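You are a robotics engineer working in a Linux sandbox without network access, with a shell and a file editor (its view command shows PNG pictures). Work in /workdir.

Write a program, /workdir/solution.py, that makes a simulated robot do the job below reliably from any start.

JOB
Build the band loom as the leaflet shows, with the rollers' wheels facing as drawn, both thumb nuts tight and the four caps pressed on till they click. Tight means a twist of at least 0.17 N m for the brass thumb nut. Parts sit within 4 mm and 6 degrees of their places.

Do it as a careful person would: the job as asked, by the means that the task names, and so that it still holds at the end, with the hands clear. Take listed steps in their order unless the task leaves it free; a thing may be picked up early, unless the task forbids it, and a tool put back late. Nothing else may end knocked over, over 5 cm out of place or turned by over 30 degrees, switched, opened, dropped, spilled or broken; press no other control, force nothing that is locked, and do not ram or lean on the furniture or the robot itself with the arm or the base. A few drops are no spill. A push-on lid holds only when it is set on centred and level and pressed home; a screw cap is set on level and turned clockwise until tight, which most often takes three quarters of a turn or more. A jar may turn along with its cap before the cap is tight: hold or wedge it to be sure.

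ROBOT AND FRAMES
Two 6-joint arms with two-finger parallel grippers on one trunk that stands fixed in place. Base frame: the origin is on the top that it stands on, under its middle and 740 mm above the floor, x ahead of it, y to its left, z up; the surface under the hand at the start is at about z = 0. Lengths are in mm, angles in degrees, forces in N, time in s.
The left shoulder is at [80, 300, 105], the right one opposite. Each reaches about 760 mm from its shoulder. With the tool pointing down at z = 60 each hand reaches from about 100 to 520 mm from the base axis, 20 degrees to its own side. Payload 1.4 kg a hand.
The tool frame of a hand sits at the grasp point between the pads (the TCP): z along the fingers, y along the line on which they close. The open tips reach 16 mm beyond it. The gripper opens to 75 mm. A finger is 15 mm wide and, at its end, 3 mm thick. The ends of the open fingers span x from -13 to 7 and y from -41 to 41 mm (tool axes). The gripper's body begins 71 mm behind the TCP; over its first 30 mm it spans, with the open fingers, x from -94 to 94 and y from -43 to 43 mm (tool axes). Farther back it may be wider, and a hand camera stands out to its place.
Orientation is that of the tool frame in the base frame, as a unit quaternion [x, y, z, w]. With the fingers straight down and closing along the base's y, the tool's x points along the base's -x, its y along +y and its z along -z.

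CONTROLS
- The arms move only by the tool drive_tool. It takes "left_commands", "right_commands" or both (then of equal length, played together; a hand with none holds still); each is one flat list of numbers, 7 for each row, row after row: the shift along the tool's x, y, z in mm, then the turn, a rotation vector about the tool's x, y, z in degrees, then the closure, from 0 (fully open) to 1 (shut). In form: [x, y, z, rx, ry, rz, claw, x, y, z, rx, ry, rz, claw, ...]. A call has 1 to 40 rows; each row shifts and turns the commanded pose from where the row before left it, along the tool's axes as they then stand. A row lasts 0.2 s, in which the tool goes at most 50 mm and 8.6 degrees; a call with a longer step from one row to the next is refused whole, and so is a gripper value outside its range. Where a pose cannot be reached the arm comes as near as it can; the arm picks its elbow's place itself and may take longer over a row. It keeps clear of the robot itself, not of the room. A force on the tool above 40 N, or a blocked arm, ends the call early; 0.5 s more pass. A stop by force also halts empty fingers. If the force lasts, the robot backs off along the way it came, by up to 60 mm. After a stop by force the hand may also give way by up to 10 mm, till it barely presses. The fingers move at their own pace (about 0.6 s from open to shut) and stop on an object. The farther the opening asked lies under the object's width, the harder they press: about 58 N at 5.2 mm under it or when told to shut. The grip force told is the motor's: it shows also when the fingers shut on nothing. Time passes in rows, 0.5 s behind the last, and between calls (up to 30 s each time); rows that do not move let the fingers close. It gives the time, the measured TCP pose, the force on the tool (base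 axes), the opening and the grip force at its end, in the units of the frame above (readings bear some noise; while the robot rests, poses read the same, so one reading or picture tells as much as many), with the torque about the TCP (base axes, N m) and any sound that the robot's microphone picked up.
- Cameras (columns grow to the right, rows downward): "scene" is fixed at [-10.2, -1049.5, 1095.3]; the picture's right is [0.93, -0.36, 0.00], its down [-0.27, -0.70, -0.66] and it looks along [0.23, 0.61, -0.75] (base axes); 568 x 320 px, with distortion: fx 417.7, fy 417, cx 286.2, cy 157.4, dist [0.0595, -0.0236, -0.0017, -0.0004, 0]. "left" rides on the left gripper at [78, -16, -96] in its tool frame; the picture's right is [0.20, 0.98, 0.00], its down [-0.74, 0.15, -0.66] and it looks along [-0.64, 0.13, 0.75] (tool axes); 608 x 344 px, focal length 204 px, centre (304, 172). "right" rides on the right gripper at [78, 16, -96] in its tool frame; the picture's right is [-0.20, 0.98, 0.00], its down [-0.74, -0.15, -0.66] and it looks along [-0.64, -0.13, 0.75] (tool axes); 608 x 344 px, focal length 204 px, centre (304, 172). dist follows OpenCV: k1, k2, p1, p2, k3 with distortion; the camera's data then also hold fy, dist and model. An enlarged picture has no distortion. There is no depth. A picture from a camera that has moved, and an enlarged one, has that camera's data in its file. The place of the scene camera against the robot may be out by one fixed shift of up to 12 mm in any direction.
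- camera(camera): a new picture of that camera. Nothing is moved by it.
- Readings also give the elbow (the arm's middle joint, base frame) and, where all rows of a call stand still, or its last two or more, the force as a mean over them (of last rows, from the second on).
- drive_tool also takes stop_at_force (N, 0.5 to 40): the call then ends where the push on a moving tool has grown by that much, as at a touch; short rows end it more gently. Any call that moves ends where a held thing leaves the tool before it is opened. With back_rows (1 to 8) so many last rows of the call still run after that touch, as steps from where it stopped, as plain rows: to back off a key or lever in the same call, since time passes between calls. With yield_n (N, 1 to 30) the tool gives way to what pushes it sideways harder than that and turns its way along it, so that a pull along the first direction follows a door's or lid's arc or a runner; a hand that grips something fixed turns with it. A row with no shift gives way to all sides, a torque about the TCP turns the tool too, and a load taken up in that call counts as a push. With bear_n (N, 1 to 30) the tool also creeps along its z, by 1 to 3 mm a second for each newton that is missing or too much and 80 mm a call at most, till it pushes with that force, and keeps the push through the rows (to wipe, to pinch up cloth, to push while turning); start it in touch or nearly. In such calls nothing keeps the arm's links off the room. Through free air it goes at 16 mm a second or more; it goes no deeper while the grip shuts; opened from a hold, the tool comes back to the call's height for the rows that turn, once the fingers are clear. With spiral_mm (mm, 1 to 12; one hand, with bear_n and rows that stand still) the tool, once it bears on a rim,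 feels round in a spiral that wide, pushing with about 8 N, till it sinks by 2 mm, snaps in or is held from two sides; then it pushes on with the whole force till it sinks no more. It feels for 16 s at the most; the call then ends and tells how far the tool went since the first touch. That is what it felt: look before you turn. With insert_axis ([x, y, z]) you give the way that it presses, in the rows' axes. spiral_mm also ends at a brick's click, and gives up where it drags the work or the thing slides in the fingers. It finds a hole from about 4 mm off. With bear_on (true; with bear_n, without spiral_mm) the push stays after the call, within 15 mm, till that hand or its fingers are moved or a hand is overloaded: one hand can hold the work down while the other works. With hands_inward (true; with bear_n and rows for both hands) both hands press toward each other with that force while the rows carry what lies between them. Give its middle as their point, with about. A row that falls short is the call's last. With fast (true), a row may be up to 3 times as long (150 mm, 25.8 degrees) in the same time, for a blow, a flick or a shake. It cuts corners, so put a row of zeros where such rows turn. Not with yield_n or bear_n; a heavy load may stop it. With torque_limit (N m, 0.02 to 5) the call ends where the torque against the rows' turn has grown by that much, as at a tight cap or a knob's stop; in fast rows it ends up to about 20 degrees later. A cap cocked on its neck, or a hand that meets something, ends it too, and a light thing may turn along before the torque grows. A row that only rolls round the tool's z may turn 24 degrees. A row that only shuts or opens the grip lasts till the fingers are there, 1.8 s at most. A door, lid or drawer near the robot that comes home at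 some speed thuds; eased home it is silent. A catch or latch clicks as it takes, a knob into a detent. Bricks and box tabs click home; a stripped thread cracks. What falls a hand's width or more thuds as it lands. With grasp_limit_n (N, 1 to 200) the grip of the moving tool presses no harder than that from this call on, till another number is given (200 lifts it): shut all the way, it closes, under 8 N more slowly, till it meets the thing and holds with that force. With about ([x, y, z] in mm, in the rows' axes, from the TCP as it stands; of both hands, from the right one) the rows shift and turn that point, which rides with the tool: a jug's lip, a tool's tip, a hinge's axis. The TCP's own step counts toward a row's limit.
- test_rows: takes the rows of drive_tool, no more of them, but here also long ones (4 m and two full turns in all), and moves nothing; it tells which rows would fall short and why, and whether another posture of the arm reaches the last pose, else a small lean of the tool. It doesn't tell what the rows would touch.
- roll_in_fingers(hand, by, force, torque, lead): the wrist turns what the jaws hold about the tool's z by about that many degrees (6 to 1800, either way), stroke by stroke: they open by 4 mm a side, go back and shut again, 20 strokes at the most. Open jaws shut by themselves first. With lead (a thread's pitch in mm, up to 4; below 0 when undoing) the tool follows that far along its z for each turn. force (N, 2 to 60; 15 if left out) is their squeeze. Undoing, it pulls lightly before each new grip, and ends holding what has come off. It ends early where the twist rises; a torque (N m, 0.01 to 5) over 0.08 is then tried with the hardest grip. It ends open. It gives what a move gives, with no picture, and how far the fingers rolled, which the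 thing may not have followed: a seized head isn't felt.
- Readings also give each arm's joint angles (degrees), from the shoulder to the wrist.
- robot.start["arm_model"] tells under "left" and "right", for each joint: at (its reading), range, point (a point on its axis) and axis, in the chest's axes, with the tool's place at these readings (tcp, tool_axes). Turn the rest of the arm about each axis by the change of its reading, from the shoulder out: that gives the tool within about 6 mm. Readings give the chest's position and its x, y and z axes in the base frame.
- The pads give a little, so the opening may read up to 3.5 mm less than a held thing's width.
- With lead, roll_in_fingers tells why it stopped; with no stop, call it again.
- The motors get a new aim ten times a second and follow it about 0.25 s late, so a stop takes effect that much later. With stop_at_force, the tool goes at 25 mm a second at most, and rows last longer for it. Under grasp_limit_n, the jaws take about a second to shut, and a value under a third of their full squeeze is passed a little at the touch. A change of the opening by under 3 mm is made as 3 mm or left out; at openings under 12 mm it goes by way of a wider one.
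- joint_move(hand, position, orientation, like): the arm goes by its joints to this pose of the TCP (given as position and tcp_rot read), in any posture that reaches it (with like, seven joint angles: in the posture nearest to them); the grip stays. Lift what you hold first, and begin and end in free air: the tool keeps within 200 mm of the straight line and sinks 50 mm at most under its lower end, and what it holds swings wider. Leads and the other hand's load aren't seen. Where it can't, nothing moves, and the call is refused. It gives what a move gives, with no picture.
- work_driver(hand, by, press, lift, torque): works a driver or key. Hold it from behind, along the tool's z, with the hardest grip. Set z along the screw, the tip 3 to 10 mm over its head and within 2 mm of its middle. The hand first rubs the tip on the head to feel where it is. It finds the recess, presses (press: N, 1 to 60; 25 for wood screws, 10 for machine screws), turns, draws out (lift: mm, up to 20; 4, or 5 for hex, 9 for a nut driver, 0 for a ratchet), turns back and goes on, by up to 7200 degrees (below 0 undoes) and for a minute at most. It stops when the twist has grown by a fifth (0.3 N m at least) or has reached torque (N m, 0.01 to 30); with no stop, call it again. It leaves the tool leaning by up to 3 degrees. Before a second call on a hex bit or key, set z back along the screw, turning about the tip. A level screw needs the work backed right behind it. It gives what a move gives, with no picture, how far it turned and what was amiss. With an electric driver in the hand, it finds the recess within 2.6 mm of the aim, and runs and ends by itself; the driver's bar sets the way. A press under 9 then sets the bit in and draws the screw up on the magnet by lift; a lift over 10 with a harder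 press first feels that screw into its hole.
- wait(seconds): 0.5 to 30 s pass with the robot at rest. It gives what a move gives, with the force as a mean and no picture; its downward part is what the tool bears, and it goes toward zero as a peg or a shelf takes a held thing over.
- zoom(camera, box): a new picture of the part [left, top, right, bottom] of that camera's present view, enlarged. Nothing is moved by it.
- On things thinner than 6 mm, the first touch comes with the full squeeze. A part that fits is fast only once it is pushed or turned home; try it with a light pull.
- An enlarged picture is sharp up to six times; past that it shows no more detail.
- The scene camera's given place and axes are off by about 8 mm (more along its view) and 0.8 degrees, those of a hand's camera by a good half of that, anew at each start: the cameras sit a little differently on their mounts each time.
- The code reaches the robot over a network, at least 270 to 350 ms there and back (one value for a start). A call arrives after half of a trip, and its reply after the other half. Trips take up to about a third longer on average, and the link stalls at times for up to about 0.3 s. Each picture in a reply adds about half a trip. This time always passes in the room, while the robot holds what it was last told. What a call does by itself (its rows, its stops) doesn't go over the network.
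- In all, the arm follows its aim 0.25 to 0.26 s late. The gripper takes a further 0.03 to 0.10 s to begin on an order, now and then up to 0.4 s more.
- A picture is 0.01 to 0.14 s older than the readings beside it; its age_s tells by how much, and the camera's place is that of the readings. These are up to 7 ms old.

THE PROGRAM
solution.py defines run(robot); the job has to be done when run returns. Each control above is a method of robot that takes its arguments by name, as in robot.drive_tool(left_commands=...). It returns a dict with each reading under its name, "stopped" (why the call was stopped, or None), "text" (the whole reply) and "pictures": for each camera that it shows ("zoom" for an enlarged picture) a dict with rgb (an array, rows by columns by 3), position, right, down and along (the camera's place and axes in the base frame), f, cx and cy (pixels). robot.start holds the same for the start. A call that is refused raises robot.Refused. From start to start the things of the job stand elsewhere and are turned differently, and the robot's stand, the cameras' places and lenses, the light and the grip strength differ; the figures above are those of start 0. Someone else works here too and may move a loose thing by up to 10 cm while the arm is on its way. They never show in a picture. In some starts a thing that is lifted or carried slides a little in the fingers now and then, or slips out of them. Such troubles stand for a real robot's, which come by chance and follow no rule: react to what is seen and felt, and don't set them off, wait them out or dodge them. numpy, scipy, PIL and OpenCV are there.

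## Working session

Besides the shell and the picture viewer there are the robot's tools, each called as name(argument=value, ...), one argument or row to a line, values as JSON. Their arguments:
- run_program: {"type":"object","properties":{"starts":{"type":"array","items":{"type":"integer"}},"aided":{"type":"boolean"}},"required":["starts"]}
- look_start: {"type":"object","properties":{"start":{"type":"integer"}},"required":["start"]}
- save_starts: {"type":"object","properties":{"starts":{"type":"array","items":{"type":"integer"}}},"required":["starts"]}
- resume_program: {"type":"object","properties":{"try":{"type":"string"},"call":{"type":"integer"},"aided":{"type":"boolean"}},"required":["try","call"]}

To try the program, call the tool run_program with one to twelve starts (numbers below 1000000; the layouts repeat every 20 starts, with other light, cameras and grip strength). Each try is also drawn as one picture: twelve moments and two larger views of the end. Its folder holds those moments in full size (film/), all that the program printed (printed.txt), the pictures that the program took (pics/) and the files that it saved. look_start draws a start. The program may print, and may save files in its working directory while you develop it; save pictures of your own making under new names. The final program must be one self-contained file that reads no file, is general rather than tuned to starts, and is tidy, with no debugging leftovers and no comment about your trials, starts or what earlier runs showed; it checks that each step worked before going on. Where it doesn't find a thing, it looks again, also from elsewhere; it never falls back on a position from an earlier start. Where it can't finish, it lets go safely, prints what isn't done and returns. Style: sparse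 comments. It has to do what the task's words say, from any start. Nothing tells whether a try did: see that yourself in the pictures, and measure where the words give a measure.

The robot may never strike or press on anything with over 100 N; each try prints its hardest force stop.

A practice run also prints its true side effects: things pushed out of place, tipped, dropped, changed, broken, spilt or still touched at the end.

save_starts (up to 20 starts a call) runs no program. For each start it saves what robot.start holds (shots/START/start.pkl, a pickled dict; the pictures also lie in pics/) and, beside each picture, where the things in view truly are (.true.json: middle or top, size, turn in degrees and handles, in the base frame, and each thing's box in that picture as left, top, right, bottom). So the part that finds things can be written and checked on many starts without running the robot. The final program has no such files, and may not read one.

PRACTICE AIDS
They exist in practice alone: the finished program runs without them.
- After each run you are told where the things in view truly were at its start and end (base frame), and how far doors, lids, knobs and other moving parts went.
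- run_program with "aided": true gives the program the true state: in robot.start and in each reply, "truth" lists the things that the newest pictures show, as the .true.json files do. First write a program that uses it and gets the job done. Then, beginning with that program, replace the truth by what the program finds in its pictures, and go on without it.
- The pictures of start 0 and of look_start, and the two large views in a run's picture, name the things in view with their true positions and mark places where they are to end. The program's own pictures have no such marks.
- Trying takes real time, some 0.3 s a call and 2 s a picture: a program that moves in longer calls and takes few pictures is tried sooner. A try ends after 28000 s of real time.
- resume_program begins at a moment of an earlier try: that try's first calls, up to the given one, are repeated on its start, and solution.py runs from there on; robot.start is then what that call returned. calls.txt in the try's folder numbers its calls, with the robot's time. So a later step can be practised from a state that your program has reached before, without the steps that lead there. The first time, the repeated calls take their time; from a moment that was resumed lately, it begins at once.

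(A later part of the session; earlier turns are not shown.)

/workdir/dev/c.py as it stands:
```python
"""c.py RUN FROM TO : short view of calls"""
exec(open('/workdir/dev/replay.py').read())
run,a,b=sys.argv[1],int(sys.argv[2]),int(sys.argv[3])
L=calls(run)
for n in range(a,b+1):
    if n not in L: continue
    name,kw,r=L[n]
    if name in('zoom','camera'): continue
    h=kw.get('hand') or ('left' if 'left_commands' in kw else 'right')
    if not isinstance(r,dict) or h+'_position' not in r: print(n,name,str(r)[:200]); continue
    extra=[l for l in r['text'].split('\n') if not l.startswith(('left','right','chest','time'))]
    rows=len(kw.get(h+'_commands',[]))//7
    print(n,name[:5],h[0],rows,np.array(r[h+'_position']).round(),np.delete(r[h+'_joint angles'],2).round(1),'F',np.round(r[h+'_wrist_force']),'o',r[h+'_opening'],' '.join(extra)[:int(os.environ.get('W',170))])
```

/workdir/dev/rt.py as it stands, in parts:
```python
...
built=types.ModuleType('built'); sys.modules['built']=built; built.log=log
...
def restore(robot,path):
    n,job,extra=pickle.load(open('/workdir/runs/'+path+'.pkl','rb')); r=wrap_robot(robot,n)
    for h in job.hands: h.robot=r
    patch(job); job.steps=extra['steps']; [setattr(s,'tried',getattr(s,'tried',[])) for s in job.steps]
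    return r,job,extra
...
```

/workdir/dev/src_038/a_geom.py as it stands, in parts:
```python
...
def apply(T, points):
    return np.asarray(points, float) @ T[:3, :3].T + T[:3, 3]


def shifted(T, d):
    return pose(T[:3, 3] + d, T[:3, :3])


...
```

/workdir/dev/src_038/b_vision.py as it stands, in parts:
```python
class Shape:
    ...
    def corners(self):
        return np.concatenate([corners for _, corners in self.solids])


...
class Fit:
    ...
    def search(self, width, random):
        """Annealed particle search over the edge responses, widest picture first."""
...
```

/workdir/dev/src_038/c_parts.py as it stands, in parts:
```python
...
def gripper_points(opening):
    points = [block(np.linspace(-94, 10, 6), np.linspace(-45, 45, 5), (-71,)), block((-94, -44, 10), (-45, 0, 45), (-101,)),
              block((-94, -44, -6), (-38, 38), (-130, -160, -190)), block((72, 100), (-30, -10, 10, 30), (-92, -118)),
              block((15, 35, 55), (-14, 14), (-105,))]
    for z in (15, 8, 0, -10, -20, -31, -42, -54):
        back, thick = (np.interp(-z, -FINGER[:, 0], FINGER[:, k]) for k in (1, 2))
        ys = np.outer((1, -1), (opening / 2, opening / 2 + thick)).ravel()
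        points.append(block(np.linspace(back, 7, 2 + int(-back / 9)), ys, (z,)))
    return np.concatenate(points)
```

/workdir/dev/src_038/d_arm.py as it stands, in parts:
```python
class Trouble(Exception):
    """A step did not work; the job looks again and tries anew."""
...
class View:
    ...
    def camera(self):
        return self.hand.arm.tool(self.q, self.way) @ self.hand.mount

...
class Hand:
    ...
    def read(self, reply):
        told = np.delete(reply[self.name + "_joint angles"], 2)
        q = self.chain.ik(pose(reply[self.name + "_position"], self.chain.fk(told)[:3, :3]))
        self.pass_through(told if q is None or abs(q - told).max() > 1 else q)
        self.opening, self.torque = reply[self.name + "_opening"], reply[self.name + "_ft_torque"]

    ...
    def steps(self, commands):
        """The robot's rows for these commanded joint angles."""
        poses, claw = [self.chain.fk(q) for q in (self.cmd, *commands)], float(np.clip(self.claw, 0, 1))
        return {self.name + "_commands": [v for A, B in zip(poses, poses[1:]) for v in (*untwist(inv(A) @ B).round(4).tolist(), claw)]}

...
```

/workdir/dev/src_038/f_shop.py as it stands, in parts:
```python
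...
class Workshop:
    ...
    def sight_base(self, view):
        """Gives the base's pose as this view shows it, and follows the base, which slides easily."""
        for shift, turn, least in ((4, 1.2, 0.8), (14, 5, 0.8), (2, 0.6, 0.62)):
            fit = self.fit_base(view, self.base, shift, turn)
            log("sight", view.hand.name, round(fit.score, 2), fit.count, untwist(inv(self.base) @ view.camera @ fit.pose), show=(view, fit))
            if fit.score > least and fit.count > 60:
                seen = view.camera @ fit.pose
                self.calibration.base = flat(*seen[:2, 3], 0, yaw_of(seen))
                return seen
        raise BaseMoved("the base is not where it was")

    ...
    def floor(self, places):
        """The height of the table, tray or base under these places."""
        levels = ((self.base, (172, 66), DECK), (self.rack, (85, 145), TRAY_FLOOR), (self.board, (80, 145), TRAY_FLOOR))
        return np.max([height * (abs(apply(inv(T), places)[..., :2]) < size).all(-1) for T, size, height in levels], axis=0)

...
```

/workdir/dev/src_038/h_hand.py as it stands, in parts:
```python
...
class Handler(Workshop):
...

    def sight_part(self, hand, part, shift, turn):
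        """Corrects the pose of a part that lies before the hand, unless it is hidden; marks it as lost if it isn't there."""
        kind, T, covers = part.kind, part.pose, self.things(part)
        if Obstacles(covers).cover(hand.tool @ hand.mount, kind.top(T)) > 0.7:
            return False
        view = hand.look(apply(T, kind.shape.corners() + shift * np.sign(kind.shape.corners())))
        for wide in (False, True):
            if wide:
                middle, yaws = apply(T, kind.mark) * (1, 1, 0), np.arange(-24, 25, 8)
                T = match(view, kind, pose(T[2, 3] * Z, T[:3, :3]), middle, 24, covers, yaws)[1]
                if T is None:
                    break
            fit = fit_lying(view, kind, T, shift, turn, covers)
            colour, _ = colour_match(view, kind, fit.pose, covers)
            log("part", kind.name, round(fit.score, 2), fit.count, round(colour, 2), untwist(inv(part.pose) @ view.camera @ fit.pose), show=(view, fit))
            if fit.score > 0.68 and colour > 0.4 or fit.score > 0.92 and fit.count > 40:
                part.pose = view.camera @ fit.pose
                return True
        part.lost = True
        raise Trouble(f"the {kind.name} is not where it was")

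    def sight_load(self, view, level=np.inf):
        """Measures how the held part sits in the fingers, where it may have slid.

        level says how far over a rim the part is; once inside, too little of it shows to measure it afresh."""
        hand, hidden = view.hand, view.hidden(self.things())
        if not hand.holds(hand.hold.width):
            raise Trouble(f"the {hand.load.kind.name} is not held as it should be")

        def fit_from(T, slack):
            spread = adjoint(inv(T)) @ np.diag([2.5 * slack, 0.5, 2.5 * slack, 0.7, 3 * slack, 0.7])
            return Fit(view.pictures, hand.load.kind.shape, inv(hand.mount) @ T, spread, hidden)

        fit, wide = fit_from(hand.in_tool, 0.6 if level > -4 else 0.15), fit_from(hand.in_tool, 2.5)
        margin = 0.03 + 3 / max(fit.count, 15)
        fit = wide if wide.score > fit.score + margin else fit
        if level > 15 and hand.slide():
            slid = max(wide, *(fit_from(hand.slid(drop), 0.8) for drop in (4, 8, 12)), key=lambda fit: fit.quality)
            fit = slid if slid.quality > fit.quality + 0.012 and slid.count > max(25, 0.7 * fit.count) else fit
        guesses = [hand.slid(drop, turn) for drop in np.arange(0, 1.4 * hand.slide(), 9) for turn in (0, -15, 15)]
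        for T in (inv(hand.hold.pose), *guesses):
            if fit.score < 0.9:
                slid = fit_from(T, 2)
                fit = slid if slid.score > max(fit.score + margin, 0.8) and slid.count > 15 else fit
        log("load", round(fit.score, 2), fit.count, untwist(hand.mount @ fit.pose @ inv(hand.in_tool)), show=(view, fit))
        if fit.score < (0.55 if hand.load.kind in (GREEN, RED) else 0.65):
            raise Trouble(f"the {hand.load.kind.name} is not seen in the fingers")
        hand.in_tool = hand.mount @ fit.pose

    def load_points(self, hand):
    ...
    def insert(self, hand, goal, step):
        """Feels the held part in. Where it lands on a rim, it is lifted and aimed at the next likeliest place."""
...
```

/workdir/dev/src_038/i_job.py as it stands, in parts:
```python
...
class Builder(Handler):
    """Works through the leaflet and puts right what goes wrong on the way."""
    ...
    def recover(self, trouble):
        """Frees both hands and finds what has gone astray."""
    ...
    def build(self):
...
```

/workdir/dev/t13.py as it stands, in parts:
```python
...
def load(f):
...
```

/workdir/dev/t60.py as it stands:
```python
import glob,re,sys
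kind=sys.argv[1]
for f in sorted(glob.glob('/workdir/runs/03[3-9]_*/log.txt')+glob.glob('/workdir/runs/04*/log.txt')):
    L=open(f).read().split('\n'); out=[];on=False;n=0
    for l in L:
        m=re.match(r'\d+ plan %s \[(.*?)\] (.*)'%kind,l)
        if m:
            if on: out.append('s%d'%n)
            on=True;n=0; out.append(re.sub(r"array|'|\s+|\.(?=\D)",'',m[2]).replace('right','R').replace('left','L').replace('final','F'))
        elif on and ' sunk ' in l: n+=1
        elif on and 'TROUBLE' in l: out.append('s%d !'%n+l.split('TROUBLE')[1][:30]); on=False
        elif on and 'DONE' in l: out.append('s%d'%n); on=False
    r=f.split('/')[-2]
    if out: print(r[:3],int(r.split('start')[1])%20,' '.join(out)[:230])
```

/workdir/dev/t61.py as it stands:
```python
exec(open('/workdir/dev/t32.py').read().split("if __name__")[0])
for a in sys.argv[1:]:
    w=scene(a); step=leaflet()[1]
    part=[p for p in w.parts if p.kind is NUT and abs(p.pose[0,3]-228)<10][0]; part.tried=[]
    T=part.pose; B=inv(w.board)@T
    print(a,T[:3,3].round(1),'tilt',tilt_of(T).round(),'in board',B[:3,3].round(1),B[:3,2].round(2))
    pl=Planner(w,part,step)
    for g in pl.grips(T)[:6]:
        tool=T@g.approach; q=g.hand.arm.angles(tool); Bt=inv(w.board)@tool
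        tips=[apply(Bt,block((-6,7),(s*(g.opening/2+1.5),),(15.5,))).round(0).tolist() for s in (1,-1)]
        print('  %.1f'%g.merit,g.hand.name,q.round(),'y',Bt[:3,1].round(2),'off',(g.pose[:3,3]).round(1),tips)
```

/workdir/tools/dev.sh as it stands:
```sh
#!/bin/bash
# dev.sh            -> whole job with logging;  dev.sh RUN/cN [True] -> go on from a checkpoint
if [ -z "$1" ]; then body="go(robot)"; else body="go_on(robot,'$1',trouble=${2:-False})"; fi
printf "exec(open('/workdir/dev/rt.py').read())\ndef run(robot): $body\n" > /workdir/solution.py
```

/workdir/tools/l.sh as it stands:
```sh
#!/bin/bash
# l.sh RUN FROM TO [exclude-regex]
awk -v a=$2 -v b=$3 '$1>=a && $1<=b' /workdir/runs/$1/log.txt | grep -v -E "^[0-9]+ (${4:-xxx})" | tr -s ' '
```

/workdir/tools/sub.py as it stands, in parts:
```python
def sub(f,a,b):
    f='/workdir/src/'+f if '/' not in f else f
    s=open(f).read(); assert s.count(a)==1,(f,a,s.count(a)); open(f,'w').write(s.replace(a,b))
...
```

```bash
cd /workdir; cat tools/sub.py; python3 - <<'E'
import sys; sys.path.insert(0,'tools')
from sub import sub
sub('src/c_parts.py',"np.linspace(back, 7, 2 + int(-back / 9))","np.linspace(back, 7, 5 if z > 5 else 2 + int(-back / 9))")
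E
sed -n 112,119p src/c_parts.py; python3 dev/t61.py 038_start44/c159 038_start44/c870 038_start44/c4903 038_start64/c137 035_start24/c153 033_start4/c176 034_start4/c176
```

```text
def sub(f,a,b):
    f='/workdir/src/'+f if '/' not in f else f
    s=open(f).read(); assert s.count(a)==1,(f,a,s.count(a)); open(f,'w').write(s.replace(a,b))
def between(f,a,b,new):
    f='/workdir/src/'+f; s=open(f).read(); i=s.index(a); j=s.index(b,i) if b else len(s); open(f,'w').write(s[:i]+new+s[j:])
    return shape


# Sections through a finger: z, the least x and the thickness.
FINGER = np.array([(15, -6, 3), (-12, -30, 7.5), (-52, -66, 25), (-71, -84, 25)])


@functools.lru_cache(200)
038_start44/c159 [ 229.6 -369.4    5. ] tilt 26.0 in board [ -55.8 -151.8    5. ] [-0.19 -0.4   0.9 ]
  -14.1 right [-13. -25. 148.  40.  96. -13.] y [-0.98  0.02 -0.2 ] off [ 1.6  0.  14.5] [[[-77.0, -146.0, 1.0], [-77.0, -158.0, -2.0]], [[-34.0, -147.0, 10.0], [-34.0, -159.0, 6.0]]]
  -16.8 right [-11. -16. 142.  44.  98. -11.] y [-0.98  0.02 -0.2 ] off [ 3.2  0.  14.2] [[[-77.0, -146.0, 0.0], [-77.0, -159.0, -1.0]], [[-34.0, -147.0, 9.0], [-34.0, -160.0, 7.0]]]
  -18.4 right [-11.  -7. 136.  49.  99.  -8.] y [-0.98  0.02 -0.2 ] off [ 4.8 -0.  13.6] [[[-77.0, -146.0, -0.0], [-77.0, -159.0, -0.0]], [[-34.0, -147.0, 8.0], [-34.0, -160.0, 8.0]]]
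  -21.0 right [-13. -26. 149.  40.  96. -13.] y [-0.98  0.02 -0.2 ] off [-1.9  0.  14.5] [[[-77.0, -149.0, -0.0], [-77.0, -161.0, -4.0]], [[-34.0, -150.0, 9.0], [-34.0, -162.0, 5.0]]]
  -21.0 right [-25. -13. 138.  46.  87.   4.] y [-0.88  0.48  0.02] off [ 6.3 -3.6 14. ] [[[-71.0, -134.0, 7.0], [-77.0, -145.0, 5.0]], [[-32.0, -155.0, 6.0], [-39.0, -166.0, 4.0]]]
  -21.9 right [-31. -24. 146.  40.  84.  14.] y [-0.73  0.67  0.14] off [ 3.8 -3.8 14.5] [[[-66.0, -131.0, 10.0], [-75.0, -140.0, 7.0]], [[-34.0, -160.0, 4.0], [-42.0, -169.0, 1.0]]]
038_start44/c870 [ 228.9 -369.9    4.8] tilt 26.0 in board [ -55.3 -152.6    4.8] [-0.17 -0.4   0.9 ]
  -7.2 right [-13. -26. 149.  40.  94. -16.] y [-0.98 -0.01 -0.19] off [ 1.6  0.  14.5] [[[-77.0, -147.0, 1.0], [-76.0, -160.0, -2.0]], [[-34.0, -147.0, 10.0], [-33.0, -159.0, 6.0]]]
  -11.8 right [-14. -27. 149.  40.  94. -16.] y [-0.98 -0.01 -0.19] off [-1.9  0.  14.5] [[[-77.0, -150.0, -0.0], [-76.0, -163.0, -4.0]], [[-34.0, -150.0, 8.0], [-33.0, -162.0, 5.0]]]
038_start44/c4903 [ 231.3 -370.     1.8] tilt 26.0 in board [ -55.2 -150.2    1.8] [-0.14 -0.42  0.9 ]
  -18.2 right [-20. -22. 146.  40.  89. -10.] y [-0.98  0.16 -0.07] off [ 2.  -0.5 14.4] [[[-76.0, -141.0, 1.0], [-78.0, -153.0, -3.0]], [[-33.0, -148.0, 4.0], [-34.0, -161.0, 1.0]]]
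  -18.3 right [-19. -13. 140.  45.  91.  -9.] y [-0.98  0.16 -0.07] off [ 3.6 -1.  14. ] [[[-76.0, -141.0, -0.0], [-78.0, -154.0, -2.0]], [[-33.0, -148.0, 3.0], [-35.0, -161.0, 1.0]]]
  -18.6 right [-14. -26. 149.  38.  93. -20.] y [-0.98 -0.08 -0.18] off [ 1.7 -0.  14.5] [[[-77.0, -146.0, -2.0], [-76.0, -159.0, -5.0]], [[-34.0, -143.0, 7.0], [-33.0, -155.0, 3.0]]]
  -19.5 right [-15. -26. 150.  38.  92. -20.] y [-0.98 -0.08 -0.18] off [-1.8 -0.  14.5] [[[-77.0, -149.0, -3.0], [-75.0, -162.0, -7.0]], [[-34.0, -146.0, 5.0], [-32.0, -158.0, 2.0]]]
  -19.6 right [-14. -25. 150.  37.  93. -20.] y [-0.98 -0.08 -0.18] off [ 1.1  0.  10.5] [[[-77.0, -145.0, -5.0], [-75.0, -157.0, -9.0]], [[-34.0, -142.0, 3.0], [-32.0, -154.0, -1.0]]]
  -20.4 right [-18.  -5. 135.  50.  92.  -7.] y [-0.98  0.16 -0.07] off [ 1.7 -0.5 13.4] [[[-76.0, -145.0, -2.0], [-78.0, -158.0, -2.0]], [[-33.0, -152.0, 1.0], [-35.0, -165.0, 1.0]]]
038_start64/c137 [ 227.4 -369.3    6.6] tilt 29.0 in board [ -56.4 -151.4    6.6] [ 0.01 -0.48  0.88]
  -7.8 right [-25. -22. 146.  42.  81. -25.] y [-1.   -0.02  0.  ] off [-1.4  0.  12.1] [[[-78.0, -149.0, 3.0], [-78.0, -161.0, -0.0]], [[-34.0, -148.0, 3.0], [-34.0, -160.0, -0.0]]]
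035_start24/c153 [ 228.4 -370.7    4.8] tilt 28.0 in board [ -55.3 -150.2    4.8] [-0.16 -0.44  0.88]
  -17.6 right [-34. -24. 147.  40.  80.  11.] y [-0.74  0.65  0.18] off [-1.4 -1.4 14.4] [[[-68.0, -132.0, 9.0], [-77.0, -141.0, 6.0]], [[-35.0, -160.0, 1.0], [-44.0, -169.0, -2.0]]]
  -17.9 right [-20. -13. 139.  46.  90.  -5.] y [-0.97  0.25 -0.05] off [-1.  -3.9 13.9] [[[-75.0, -140.0, 3.0], [-78.0, -152.0, 1.0]], [[-33.0, -151.0, 6.0], [-36.0, -163.0, 4.0]]]
  -19.0 right [-28.  -4. 132.  52.  84.   1.] y [-0.88  0.47  0.07] off [-4.5 -7.8 13.2] [[[-71.0, -133.0, 7.0], [-77.0, -144.0, 7.0]], [[-32.0, -154.0, 4.0], [-38.0, -165.0, 4.0]]]
  -19.1 right [-13. -15. 142.  45.  95. -13.] y [-0.98  0.02 -0.17] off [-0.  -3.7 14. ] [[[-77.0, -144.0, 1.0], [-77.0, -157.0, -1.0]], [[-33.0, -145.0, 8.0], [-33.0, -158.0, 7.0]]]
  -19.3 right [-20.  -5. 134.  51.  90.  -5.] y [-0.97  0.25 -0.05] off [-0.5 -2.  13.2] [[[-76.0, -143.0, 1.0], [-79.0, -156.0, 1.0]], [[-34.0, -154.0, 3.0], [-37.0, -167.0, 3.0]]]
  -19.5 right [-15. -25. 148.  40.  93. -15.] y [-0.98  0.02 -0.17] off [-0.   1.4 14.4] [[[-77.0, -147.0, 0.0], [-76.0, -160.0, -3.0]], [[-33.0, -148.0, 8.0], [-33.0, -161.0, 4.0]]]
033_start4/c176 [ 229.4 -370.2    5.5] tilt 23.0 in board [ -56.5 -152.8    5.5] [-0.17 -0.35  0.92]
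  -7.1 right [-14. -26. 148.  40.  94. -15.] y [-0.98  0.01 -0.18] off [ 0.  -1.  14.6] [[[-78.0, -147.0, 2.0], [-78.0, -159.0, -1.0]], [[-35.0, -147.0, 10.0], [-34.0, -160.0, 7.0]]]
  -11.6 right [-15. -27. 149.  40.  94. -16.] y [-0.98  0.01 -0.18] off [ 0.   2.5 14.6] [[[-78.0, -150.0, 1.0], [-78.0, -162.0, -2.0]], [[-35.0, -151.0, 9.0], [-34.0, -163.0, 5.0]]]
034_start4/c176 [ 228.8 -370.5    5.2] tilt 29.0 in board [ -56.9 -152.5    5.2] [ 0.06 -0.48  0.87]
  -6.2 right [-28. -20. 144.  44.  77. -27.] y [-1.   -0.03  0.05] off [ 0.  -2.7 14.3] [[[-79.0, -148.0, 7.0], [-79.0, -160.0, 3.0]], [[-35.0, -146.0, 5.0], [-35.0, -159.0, 1.0]]]
  -7.1 right [-32. -28. 150.  40.  72. -30.] y [-1.   -0.03  0.05] off [ 0.  -1.  14.6] [[[-79.0, -148.0, 8.0], [-79.0, -159.0, 3.0]], [[-35.0, -146.0, 6.0], [-35.0, -158.0, 0.0]]]
  -9.4 right [-29.  -3. 133.  53.  78. -17.] y [-0.96  0.19  0.18] off [-0.5 -2.  13.3] [[[-78.0, -146.0, 6.0], [-81.0, -159.0, 6.0]], [[-36.0, -155.0, -1.0], [-38.0, -168.0, -1.0]]]
  -9.8 right [-28. -21. 145.  43.  77. -28.] y [-1.   -0.03  0.05] off [ 0.   0.8 14.3] [[[-79.0, -151.0, 5.0], [-79.0, -163.0, 2.0]], [[-35.0, -149.0, 3.0], [-35.0, -162.0, -1.0]]]
  -9.8 right [-24. -12. 139.  48.  81. -25.] y [-1.   -0.03  0.05] off [ 0.  -4.3 13.8] [[[-79.0, -148.0, 6.0], [-79.0, -161.0, 4.0]], [[-35.0, -147.0, 4.0], [-35.0, -159.0, 2.0]]]
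  -9.9 right [-34. -19. 144.  44.  72. -19.] y [-0.96  0.19  0.18] off [ 0.3  1.1 14.4] [[[-78.0, -146.0, 8.0], [-81.0, -158.0, 5.0]], [[-35.0, -154.0, 0.0], [-38.0, -166.0, -3.0]]]
```

```bash
cd /workdir; python3 - <<'E'
import sys; sys.path.insert(0,'tools')
from sub import sub
sub('h_hand.py',"""                part.pose = view.camera @ fit.pose
                return True
""","""                part.pose = self.on_floor(kind, view.camera @ fit.pose, view.camera[:3, 3])
                return True
""")
sub('h_hand.py',"""    def sight_part(self, hand, part, shift, turn):""","""    def on_floor(self, kind, T, eye):
        \"\"\"One picture tells little of how far off a leaning part is, so it is drawn toward the eye till it is over the floor.\"\"\"
        sunk, ray = self.floor(T[:3, 3]) - 1 - apply(T, kind.shape.corners())[:, 2].min(), eye - T[:3, 3]
        return shifted(T, np.clip(sunk, 0, 4) * ray / ray[2]) if abs(T[2, :3]).max() < 0.97 else T

    def sight_part(self, hand, part, shift, turn):""")
E
cat > solution.py <<'E'
exec(open('/workdir/dev/rt.py').read())
def run(robot):
    import re
    path={'44':'038_start44/c159','24':'035_start24/c153','4':'034_start4/c176','64':'038_start64/c137'}[re.search(r'_start(\d+)',os.getcwd())[1]]
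    robot,w,e=restore(robot,path)
    w.steps=w.steps[:2]; w.screw=lambda step: None
    w.steps[1].part.tried=[]
    built.Builder.screw=lambda self,step: None
    del w.screw
    try:
        w.step=w.steps[1]; w.recover(Trouble('')); w.build()
    except Trouble as t: print('Stopped',t)
    print(''.join(l[:150]+'\n' for l in open('log.txt') if re.search('plan|part|settled|shut|TROUBLE|DONE',l)))
E
```

```text
(no output)
```

resume_program(
  try="runs/038_start44",
  call=159,
)

```text
start 44: the program ran to its end; ended at 414 s after 133 calls; force stops 0; side effects: none; picture: runs/039_start44/film.png
truly, at the start (base frame, mm): notched loom post middle [258.0, 220.0, 54.0], turned -92.0 degrees; notched loom post middle [323.0, 217.0, 54.0], turned -92.0 degrees; notched loom post middle [255.0, 138.0, 54.0], turned -92.0 degrees; notched loom post middle [319.0, 135.0, 54.0], turned -92.0 degrees; green cloth roller middle [326.0, -388.0, 30.0], turned -90.0 degrees; red warp roller middle [326.0, -460.0, 30.0], turned -90.0 degrees; white warp comb middle [429.0, 124.0, 47.0], turned -92.0 degrees; orange card pack middle [423.0, 208.0, 37.0], turned -92.0 degrees; brown clamp bar middle [462.0, -389.0, 14.0], turned -90.0 degrees; black post cap middle [190.0, -206.0, 10.0], turned -82.0 degrees; black post cap middle [441.0, -221.0, 10.0], turned -40.0 degrees; black post cap middle [515.0, -277.0, 10.0], turned -78.0 degrees; black post cap middle [140.0, -188.0, 10.0], turned 83.0 degrees; brass thumb nut middle [228.0, -368.0, 9.0], turned 14.0 degrees; brass thumb nut middle [364.0, -538.0, 7.0], turned -86.0 degrees; green round bead middle [332.0, 325.0, 17.0], turned -90.0 degrees
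truly, at the end (base frame, mm): notched loom post middle [258.0, 220.0, 54.0], turned -92.0 degrees; notched loom post middle [323.0, 217.0, 54.0], turned -92.0 degrees; green cloth roller middle [326.0, -388.0, 30.0], turned -90.0 degrees; red warp roller middle [326.0, -460.0, 30.0], turned -90.0 degrees; white warp comb middle [429.0, 124.0, 47.0], turned -92.0 degrees; orange card pack middle [423.0, 208.0, 37.0], turned -92.0 degrees; brown clamp bar middle [332.0, -74.0, 73.0], turned -90.0 degrees; black post cap middle [190.0, -206.0, 10.0], turned -82.0 degrees; black post cap middle [441.0, -221.0, 10.0], turned -40.0 degrees; black post cap middle [515.0, -277.0, 10.0], turned -78.0 degrees; black post cap middle [140.0, -188.0, 10.0], turned 83.0 degrees; brass thumb nut middle [366.0, -74.0, 91.0], turned -133.0 degrees; loom base middle [332.0, -140.0, 44.0], turned -90.0 degrees; brass candle cup middle [332.0, 415.0, 25.0], turned -90.0 degrees; brass dome nut middle [274.0, 325.0, 17.0], turned 90.0 degrees; candle stand base middle [357.0, 580.0, 62.0], turned -90.0 degrees
201 Trying the nut again: out of reach
191 plan nut [ 230. -369.    5.] ('right', 'final', -13.8, 1, 25)

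199 part nut 0.79 53 0.93 [ 1.21 -2.18 -2.04  1.85 -0.97  3.18]

201 TROUBLE out of reach

221 plan nut [ 228. -368.    8.] ('right', array([150.,   0.]), -12.6, 24, 25)

226 part nut 0.88 48 0.94 [-0.42 -0.4  -0.91  0.62 -0.39  1.1 ]

230 part nut 0.89 54 0.94 [ 0.34 -0.31 -1.6   0.18 -0.32  0.23]

234 settled (np.float64(0.5730046627044514), np.float64(0.09596627476377272))

235 shut 24.2 [-0.02 -0.16  0.38 -0.   -0.09 -0.  ]

253 part nut 0.92 48 0.92 [ 0.35  0.87 -2.4  -0.15 -0.07 -0.  ]

255 plan nut [149.   1.   4.] ('right', 'final', 5.0, 0, 25)

259 part nut 0.97 72 0.98 [-0.27  0.73 -0.71  0.2   0.12 -0.  ]

263 part nut 0.96 72 0.97 [ 0.36  0.32 -0.01  0.14 -0.01 -0.  ]

266 settled (np.float64(0.5005563312182044), np.float64(0.20171383717013255))

267 shut 23.8 [ 0.12  1.47  0.25 -0.29  0.13 -0.11]

292 DONE nut
```

resume_program(
  try="runs/035_start24",
  call=153,
)

```text
start 24: the program ran to its end; ended at 432 s after 178 calls; force stops 0; side effects: none; picture: runs/040_start24/film.png
truly, at the start (base frame, mm): notched loom post middle [258.0, 220.0, 54.0], turned -92.0 degrees; notched loom post middle [323.0, 217.0, 54.0], turned -92.0 degrees; notched loom post middle [255.0, 138.0, 54.0], turned -92.0 degrees; notched loom post middle [319.0, 135.0, 54.0], turned -92.0 degrees; green cloth roller middle [326.0, -388.0, 30.0], turned -90.0 degrees; red warp roller middle [326.0, -460.0, 30.0], turned -90.0 degrees; white warp comb middle [429.0, 124.0, 47.0], turned -92.0 degrees; orange card pack middle [423.0, 208.0, 37.0], turned -92.0 degrees; brown clamp bar middle [462.0, -389.0, 14.0], turned -90.0 degrees; black post cap middle [441.0, -221.0, 10.0], turned -40.0 degrees; black post cap middle [515.0, -277.0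, 10.0], turned -78.0 degrees; brass thumb nut middle [228.0, -368.0, 9.0], turned 14.0 degrees; brass thumb nut middle [364.0, -538.0, 7.0], turned -86.0 degrees; green round bead middle [332.0, 325.0, 17.0], turned -90.0 degrees; wooden top ring middle [442.0, 380.0, 22.0], turned -90.0 degrees; grey parts board middle [382.0, 380.0, 9.0], turned -90.0 degrees
truly, at the end (base frame, mm): notched loom post middle [258.0, 220.0, 54.0], turned -92.0 degrees; notched loom post middle [323.0, 217.0, 54.0], turned -92.0 degrees; notched loom post middle [255.0, 138.0, 54.0], turned -92.0 degrees; notched loom post middle [319.0, 135.0, 54.0], turned -92.0 degrees; green cloth roller middle [326.0, -389.0, 30.0], turned -90.0 degrees; red warp roller middle [326.0, -461.0, 30.0], turned -90.0 degrees; white warp comb middle [429.0, 124.0, 47.0], turned -92.0 degrees; orange card pack middle [423.0, 208.0, 37.0], turned -92.0 degrees; brown clamp bar middle [333.0, -74.0, 73.0], turned -90.0 degrees; black post cap middle [190.0, -206.0, 10.0], turned -82.0 degrees; black post cap middle [441.0, -221.0, 10.0], turned -40.0 degrees; black post cap middle [515.0, -277.0, 10.0], turned -78.0 degrees; black post cap middle [140.0, -188.0, 10.0], turned 83.0 degrees; brass thumb nut middle [366.0, -74.0, 91.0], turned -43.0 degrees; brass thumb nut middle [364.0, -538.0, 7.0], turned -86.0 degrees; loom base middle [332.0, -140.0, 44.0], turned -90.0 degrees
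truly, parts that move: teal kit box left side turns from 90 (shut) to 0 (open) degrees: 0 at the start, 0 to 0 on the way, 0 at the end
203 Trying the nut again: out of reach
196 plan nut [ 228. -371.    5.] ('right', array([150.,   0.]), -17.8, 10, 25)

201 part nut 0.94 50 0.98 [-0.96 -0.3  -1.14 -0.75 -2.07  3.19]

203 TROUBLE out of reach

264 plan nut [ 226. -369.    8.] ('right', array([150.,   0.]), -17.5, 27, 25)

268 part nut 0.98 43 0.96 [-0.11  0.13 -1.1  -0.3  -0.66  1.05]

272 part nut 0.98 46 0.96 [-0.14  0.13 -0.53 -0.12 -0.41  0.32]

278 settled (np.float64(0.6278251094746106), np.float64(0.43720451393321735))

279 shut 23.8 [ 0.9   2.35  0.43 -0.67  0.4  -0.07]

294 part nut 0.95 44 0.92 [-0.31  0.17 -1.23 -0.02 -0.03  0.  ]

296 plan nut [149.  -0.   5.] ('right', 'final', 5.0, 0, 25)

300 part nut 0.99 70 0.97 [ 0.55 -0.25 -1.51 -0.07 -0.   -0.  ]

304 part nut 0.99 69 0.95 [-0.23 -0.59 -0.17 -0.06 -0.05  0.  ]

308 settled (np.float64(0.6124147557274459), np.float64(0.220886240886547))

309 shut 23.8 [-0.68  0.26 -0.23 -0.12 -0.12 -0.31]

331 DONE nut
```

resume_program(
  try="runs/034_start4",
  call=176,
)

```text
start 4: the program ran to its end; ended at 375 s after 94 calls; force stops 0; side effects: none; picture: runs/041_start4/film.png
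truly, at the start (base frame, mm): notched loom post middle [258.0, 220.0, 54.0], turned -92.0 degrees; notched loom post middle [323.0, 217.0, 54.0], turned -92.0 degrees; notched loom post middle [255.0, 138.0, 54.0], turned -92.0 degrees; notched loom post middle [319.0, 135.0, 54.0], turned -92.0 degrees; green cloth roller middle [326.0, -388.0, 30.0], turned -90.0 degrees; red warp roller middle [326.0, -460.0, 30.0], turned -90.0 degrees; white warp comb middle [429.0, 124.0, 47.0], turned -92.0 degrees; orange card pack middle [423.0, 208.0, 37.0], turned -92.0 degrees; brown clamp bar middle [462.0, -389.0, 14.0], turned -90.0 degrees; black post cap middle [441.0, -221.0, 10.0], turned -40.0 degrees; black post cap middle [515.0, -277.0, 10.0], turned -78.0 degrees; brass thumb nut middle [228.0, -368.0, 9.0], turned 14.0 degrees; brass thumb nut middle [364.0, -538.0, 7.0], turned -86.0 degrees; green round bead middle [332.0, 325.0, 17.0], turned -90.0 degrees; wooden top ring middle [442.0, 380.0, 22.0], turned -90.0 degrees; grey parts board middle [382.0, 380.0, 9.0], turned -90.0 degrees
truly, at the end (base frame, mm): notched loom post middle [258.0, 220.0, 54.0], turned -92.0 degrees; notched loom post middle [323.0, 217.0, 54.0], turned -92.0 degrees; notched loom post middle [255.0, 138.0, 54.0], turned -92.0 degrees; notched loom post middle [319.0, 135.0, 54.0], turned -92.0 degrees; green cloth roller middle [326.0, -388.0, 30.0], turned -90.0 degrees; red warp roller middle [326.0, -460.0, 30.0], turned -90.0 degrees; white warp comb middle [429.0, 124.0, 47.0], turned -92.0 degrees; orange card pack middle [423.0, 208.0, 37.0], turned -92.0 degrees; brown clamp bar middle [332.0, -74.0, 73.0], turned -90.0 degrees; black post cap middle [190.0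, -206.0, 10.0], turned -82.0 degrees; black post cap middle [441.0, -221.0, 10.0], turned -40.0 degrees; black post cap middle [515.0, -277.0, 10.0], turned -78.0 degrees; black post cap middle [140.0, -188.0, 10.0], turned 83.0 degrees; brass thumb nut middle [366.0, -74.0, 91.0], turned 144.0 degrees; brass thumb nut middle [364.0, -538.0, 7.0], turned -86.0 degrees; loom base middle [332.0, -140.0, 44.0], turned -90.0 degrees
truly, parts that move: teal kit box left side turns from 90 (shut) to 0 (open) degrees: 0 at the start, 0 to 0 on the way, 0 at the end; teal kit box left back ear turns from 90 (shut) to 0 (open) degrees: 0 at the start, 0 to 0 on the way, 0 at the end
206 plan nut [ 229. -370.    5.] ('right', array([150.,   0.]), -9.9, 27, 25)

210 part nut 1.0 41 0.91 [ 1.02 -0.46 -2.07  0.01 -0.15  0.22]

214 part nut 1.0 43 0.92 [-0.5  -0.36 -0.4  -0.02  0.02 -0.02]

217 settled (np.float64(0.7682306738562663), np.float64(0.28367243275968224))

218 shut 23.5 [ 0.34  0.51  0.34 -0.11  0.36 -0.02]

233 part nut 0.98 46 0.92 [-0.2   0.21 -0.09 -0.04  0.04 -0.  ]

235 plan nut [149.  -0.   6.] ('right', 'final', 5.0, 0, 25)

240 part nut 1.0 70 0.99 [-0.53  1.19 -1.56  0.19 -0.03 -0.  ]

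244 part nut 1.0 71 0.99 [ 0.68  0.91 -0.55  0.14 -0.02 -0.  ]

247 settled (np.float64(0.5883372526722211), np.float64(0.30804662264583466))

248 shut 23.5 [-0.24 -0.9   0.2  -0.    0.19 -0.2 ]

270 DONE nut
```

```bash
cd /workdir; tools/l.sh 038_start58 1545 1580 | cut -c1-140; python3 dev/c.py 038_start58 1568 1580 | cut -c1-200;  tools/l.sh 038_start95 1290 1320 | cut -c1-140|tail -12; python3 dev/c.py 038_start95 1308 1317 | cut -c1-200
```

```text
1545 press 17 False
1546 press 20 True
1551 sight right 0.94 416 [ 1.49 0.83 0.25 -0.38 -0.18 -0.18]
1551 fitted cap 1.0 60 [ 134.63 -45.85 98.87 2.12 0.15 -179.94]
1551 DONE cap
1551 plan comb [442. 224. 47.] ('left', 'final', 7.1, 32, 8)
1557 part comb 0.97 76 0.99 [-2.13 -0.21 -0.98 -0.81 0.55 -0.14]
1561 part comb 0.97 76 0.98 [-0.19 0.06 0.23 -0.01 0.06 0.06]
1567 settled (np.float64(1.7104639509424948), np.float64(0.20140582361308618))
1568 shut 7.3 [-0.25 -0.44 -0.32 0.04 -0.04 -0.01]
1571 load 0.94 100 [ 8.75 -0.38 7.69 0.34 -3.29 -0.88]
1576 load 0.95 108 [ 0.74 0.22 7. -0.3 -1.22 0.62]
1576 sight left 0.95 298 [-1.17 1.03 0.9 0.14 0.37 0.22]
1576 off [ 0.87 1.6 35.67 2.74 -2.05 -0.58]
1576 TROUBLE out of reach
1568 drive l 1 [426. 230.  63.] [ 11.9   9.6 109.5  35.1  94.1   6.1] F [ 3. -2.  1.] o 7.3 
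1569 drive l 5 [425. 230. 120.] [11.9  8.2 97.9 48.7 94.   6.1] F [-2. -0. -4.] o 7.0 
1572 joint l 0 [426. 230. 120.] [11.9  8.2 97.9 48.7 94.   6.1] F [-1. -0. -3.] o 7.0 
1573 drive l 16 [344. -99. 124.] [ 58.5  48.9  35.   82.  113.4  52.5] F [ 4. -6.  3.] o 7.0 
1574 joint l 0 [345. -99. 120.] [ 58.5  49.6  34.7  82.2 113.4  52.5] F [-2.  4. -3.] o 7.0 
1577 drive l 2 [345. -98. 120.] [ 58.4  49.7  34.4  82.6 113.4  52.4] F [-3.  5. -3.] o 7.0 
1578 drive l 8 [344. -99. 168.] [ 58.7  42.3  37.5  79.3 113.9  52.2] F [  6. -10.   6.] o 7.0 
1579 drive r 2 [ 229. -470.  222.] [-44.8 -18.3  98.7  72.3  90.3   0. ] F [ 0. -0.  3.] o 37.4 
1304 plan cap [ 128. -189. 9.] ('right', array([ 370., -140.]), -22.7, 8, 32)
1314 part cap 1.0 115 0.6 [-0.27 0.45 -0.81 0.74 -0.09 0.11]
1316 TROUBLE out of reach
1308 test_rows {'stopped': None, 'text': 'every row is in reach', 'every row is in reach': '', 'pictures': {}}
1309 test_rows {'stopped': None, 'text': 'every row is in reach', 'every row is in reach': '', 'pictures': {}}
1310 test_rows {'stopped': None, 'text': 'every row is in reach', 'every row is in reach': '', 'pictures': {}}
1311 test_rows {'stopped': None, 'text': 'every row is in reach', 'every row is in reach': '', 'pictures': {}}
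1312 drive r 20 [ 124. -186.   61.] [ 53.2 -32.7 141.4  66.3  97.4  62. ] F [ 0. -1.  1.] o 74.7 
1315 joint r 0 [ 124. -186.   61.] [ 53.2 -32.7 141.4  66.3  97.3  62. ] F [-1. -1.  1.] o 74.7 
1316 drive r 2 [ 126. -185.   57.] [ 52.6 -31.8 141.8  65.1  97.1  61.4] F [-1.  1.  2.] o 74.7 
1317 drive l 2 [230. 471. 225.] [-44.8 -18.6  98.4  72.1  90.6   0.6] F [-0. -0. -2.] o 28.2 
```

```bash
cd /workdir; python3 - <<'E'
import sys; sys.path.insert(0,'tools')
from sub import sub
sub('f_shop.py',"if fit.score > least and fit.count > 60:","if fit.score > least and fit.count > 60 or fit.score > 0.92 and fit.count > 30:")
sub('h_hand.py',"""        margin = 0.03 + 3 / max(fit.count, 15)
""","""        if fit.count < 12 and level < 15:
            return
        margin = 0.03 + 3 / max(fit.count, 15)
""")
sub('h_hand.py',"""        if fit.score < (0.55 if hand.load.kind in (GREEN, RED) else 0.65):
            raise Trouble(f"the {hand.load.kind.name} is not seen in the fingers")
        hand.in_tool = hand.mount @ fit.pose
""","""        if fit.score > (0.55 if hand.load.kind in (GREEN, RED) else 0.65):
            hand.in_tool = hand.mount @ fit.pose
        elif not (hand.load.kind is COMB and level > 50 and fit.score > 0.4):  # the white comb may barely show against the table
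            raise Trouble(f"the {hand.load.kind.name} is not seen in the fingers")
""")
E
python3 dev/t60.py "card pack" | sort -k2,2n -k1,1 | awk '$1>=36'; grep -h " load " runs/03[6-8]*/log.txt | awk '{print $4}' | sort -n | awk '{a[NR]=$1} END{print NR, a[1],a[2],a[5],a[10],a[30],a[100],a[int(NR/2)]}'
```

```text
036 0 (L,([150,0]),-0.6,0,12) s0 (R,F,4.4,8,12) s1
038 0 (L,([150,0]),-0.6,0,12) s0 (R,F,4.4,8,12) s1
038 1 (L,([150,0]),-1.2,0,12) s0 (R,F,3.9,8,12) s2
036 2 (L,([150,0]),-1.1,0,12) s0 (R,F,4.4,8,12) s1 ! the card pack does not seem t
036 3 (L,([150,-20]),-0.6,0,12) s0 (R,F,4.4,8,12) s1
038 4 (L,([150,0]),-1.3,0,12) s0 (L,([170,-60]),-4.7,0,12) s0 (L,F,-5.2,32,12) s0 ! the base is not where it was (L,F,-5.5,32,12) s0 ! the card pack is not seen in  (L,F,-5.6,32,12) s0 ! the base is not where it was (L,F,-5.6,32,12) s0 
038 4 (L,([150,0]),-1.3,0,12) s0 (R,F,3.7,8,12) s1
036 5 (L,F,5.0,0,12) s1
038 7 (L,([150,0]),-1.3,0,12) s0 (R,F,3.7,8,12) s1
036 8 (L,([370,-40]),-1.8,8,12) s0 (R,F,3.8,0,12) s1
036 9 (L,F,2.7,16,12) s1
036 10 (L,([150,-20]),-1.0,0,12) s0 (R,F,4.4,8,12) s1
038 10 (L,([150,-20]),-0.9,0,12) s0 (R,F,4.4,8,12) s1
038 10 (L,([150,-20]),-1.1,0,12) s0 (L,([170,-80]),-1.1,0,12) s0 (R,F,3.5,0,12) s1
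036 13 (L,F,2.7,16,12) s1
036 14 (L,F,4.4,8,12) s1
038 14 (L,F,4.4,8,12) s1
036 15 (L,F,2.7,16,12) s1
038 15 (L,F,2.7,16,12) s1
036 16 (L,F,0.4,16,12) s0 ! out of reach (R,F,3.7,8,12) s1
038 16 (L,F,-0.6,16,12) s1
036 17 (L,([150,0]),-0.6,0,12) s0 (R,F,4.4,8,12) s1
038 18 (L,F,2.6,16,12) s1
038 19 (L,([150,-20]),-0.7,0,12) s0 (R,F,4.4,8,12) s1
2265 0 8 17 21 26 37 67
```

```bash
cd /workdir; (time python3 dev/t32.py 15 11 0 5 8 10 14 19 > view/dryA.txt 2>&1) 2>&1 | grep real & (python3 dev/t32.py 16 4 1 7 9 13 17 029_start3/c81 > view/dryB.txt 2>&1); wait; cat view/dryA.txt view/dryB.txt | cut -c1-260
```

```text
real	1m43.108s
15 14s bar:R8 nut:R0(r200) nut:R0(r200) pos:L0 pos:L0 pos:R8 pos:R8 gre:R7 red:R8 cap:R8 cap:R8 cap:R8 cap:R8>L48 com:R24 car:L16
11 9s bar:R9 nut:R8(r170) nut:R0(r200) pos:L0 pos:L8 pos:R24 pos:L40 gre:R26 red:R9 cap:R16w>L16 cap:R16 cap:R16 cap:R8 com:L48 car:L16
0 7s bar:R8 nut:R16(r200) nut:R32(r200) pos:L24 pos:L8 pos:R8 pos:R16 gre:R9 red:R9 cap:R24 cap:L16 cap:R0 cap:R24 com:R40 car:L0>R8
5 13s bar:R24 nut:L24(l200) nut:R16(l200) pos:L0 pos:L8 pos:L32 pos:L16 gre:R0>L8 red:R7 cap:L0w>L8 cap:L0 cap:R16 cap:R15 com:L16 car:L0
8 11s bar:R0 nut:R0(r200) nut:R0(r200) pos:L8 pos:R16 pos:R8 pos:R0 gre:R9 red:R8 cap:L16 cap:R0 cap:R8 cap:R8 com:R16 car:L8>R8
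10 8s bar:R0 nut:R24(r200) nut:R0(r200) pos:L16 pos:L8 pos:R8 pos:R8 gre:R8 red:R7 cap:R16 cap:R16 cap:R0 cap:R0 com:R24 car:L0>R8
14 9s bar:R17 nut:R16(l200) nut:R8(l200) pos:L8 pos:L0 pos:R32 pos:L32 gre:R25 red:R8 cap:L8 cap:L0 cap:R8 cap:R8~ com:L24 car:L8
19 10s bar:R8 nut:R0(r200) nut:R0(r200) early(514, -61)r pos:L24 pos:L8 pos:R8 pos:R16 gre:R7 red:R8 cap:R16 cap:R8 cap:R16 cap:R0 com:R32 car:L0>R8
16 10s bar:R0 nut:R0(r200) nut:R0(r200) pos:L8 pos:L8 pos:R16 pos:R16 gre:R15 red:R8 cap:R16 cap:R8 cap:R0 cap:R16 com:R40 car:L0>R8
4 10s bar:R8 nut:R16(r200) nut:R0(r200) pos:L16 pos:L8 pos:R16 pos:R24 gre:R15 red:R9 cap:L24 cap:L24 cap:R0~ cap:R0 com:R48 car:L0>R8
1 9s bar:R8 nut:R0(r200) nut:R0(r200) pos:L8 pos:L8 pos:R16 pos:R16 gre:R16 red:R8 cap:R24 cap:R8 cap:R16 cap:R15 com:R40 car:L0>R8
7 11s bar:R0 nut:R8(r200) nut:R0(r200) pos:L8 pos:R24 pos:R16 pos:R8 gre:R9 red:R9 cap:R16 cap:R8 cap:R0 cap:R0 com:R24 car:L0>R8
9 8s bar:R8 nut:R8(r200) nut:R0(r200) pos:L8 pos:L8 pos:R24 pos:L40 gre:R24 red:R8 cap:R24 cap:R16 cap:R1 cap:R0 com:L48 car:L16
13 9s bar:R8 nut:L16(r190) nut:R0(r200) pos:L8 pos:L8 pos:R24 pos:R32 gre:R24 red:R8 cap:R8>L16 cap:L8 cap:R0 cap:R0 com:L48 car:L16
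17 9s bar:R0 nut:R0(r200) nut:R0(r200) pos:L16 pos:L8 pos:R8 pos:R16 gre:R8 red:R8 cap:R8 cap:R8 cap:R24 cap:R8 com:R32 car:L0>R8
029_start3/c81 11s bar:R7 nut:R16(r200) nut:R0(r200) pos:L16 pos:L8 pos:R8 pos:R16 gre:R15 red:R8 cap:R16 cap:R16 cap:R8 cap:R8~ com:R32 car:L0>R8
```

```bash
cd /workdir; tools/dev.sh; cp -r src dev/src_042
```

```text
(no output)
```

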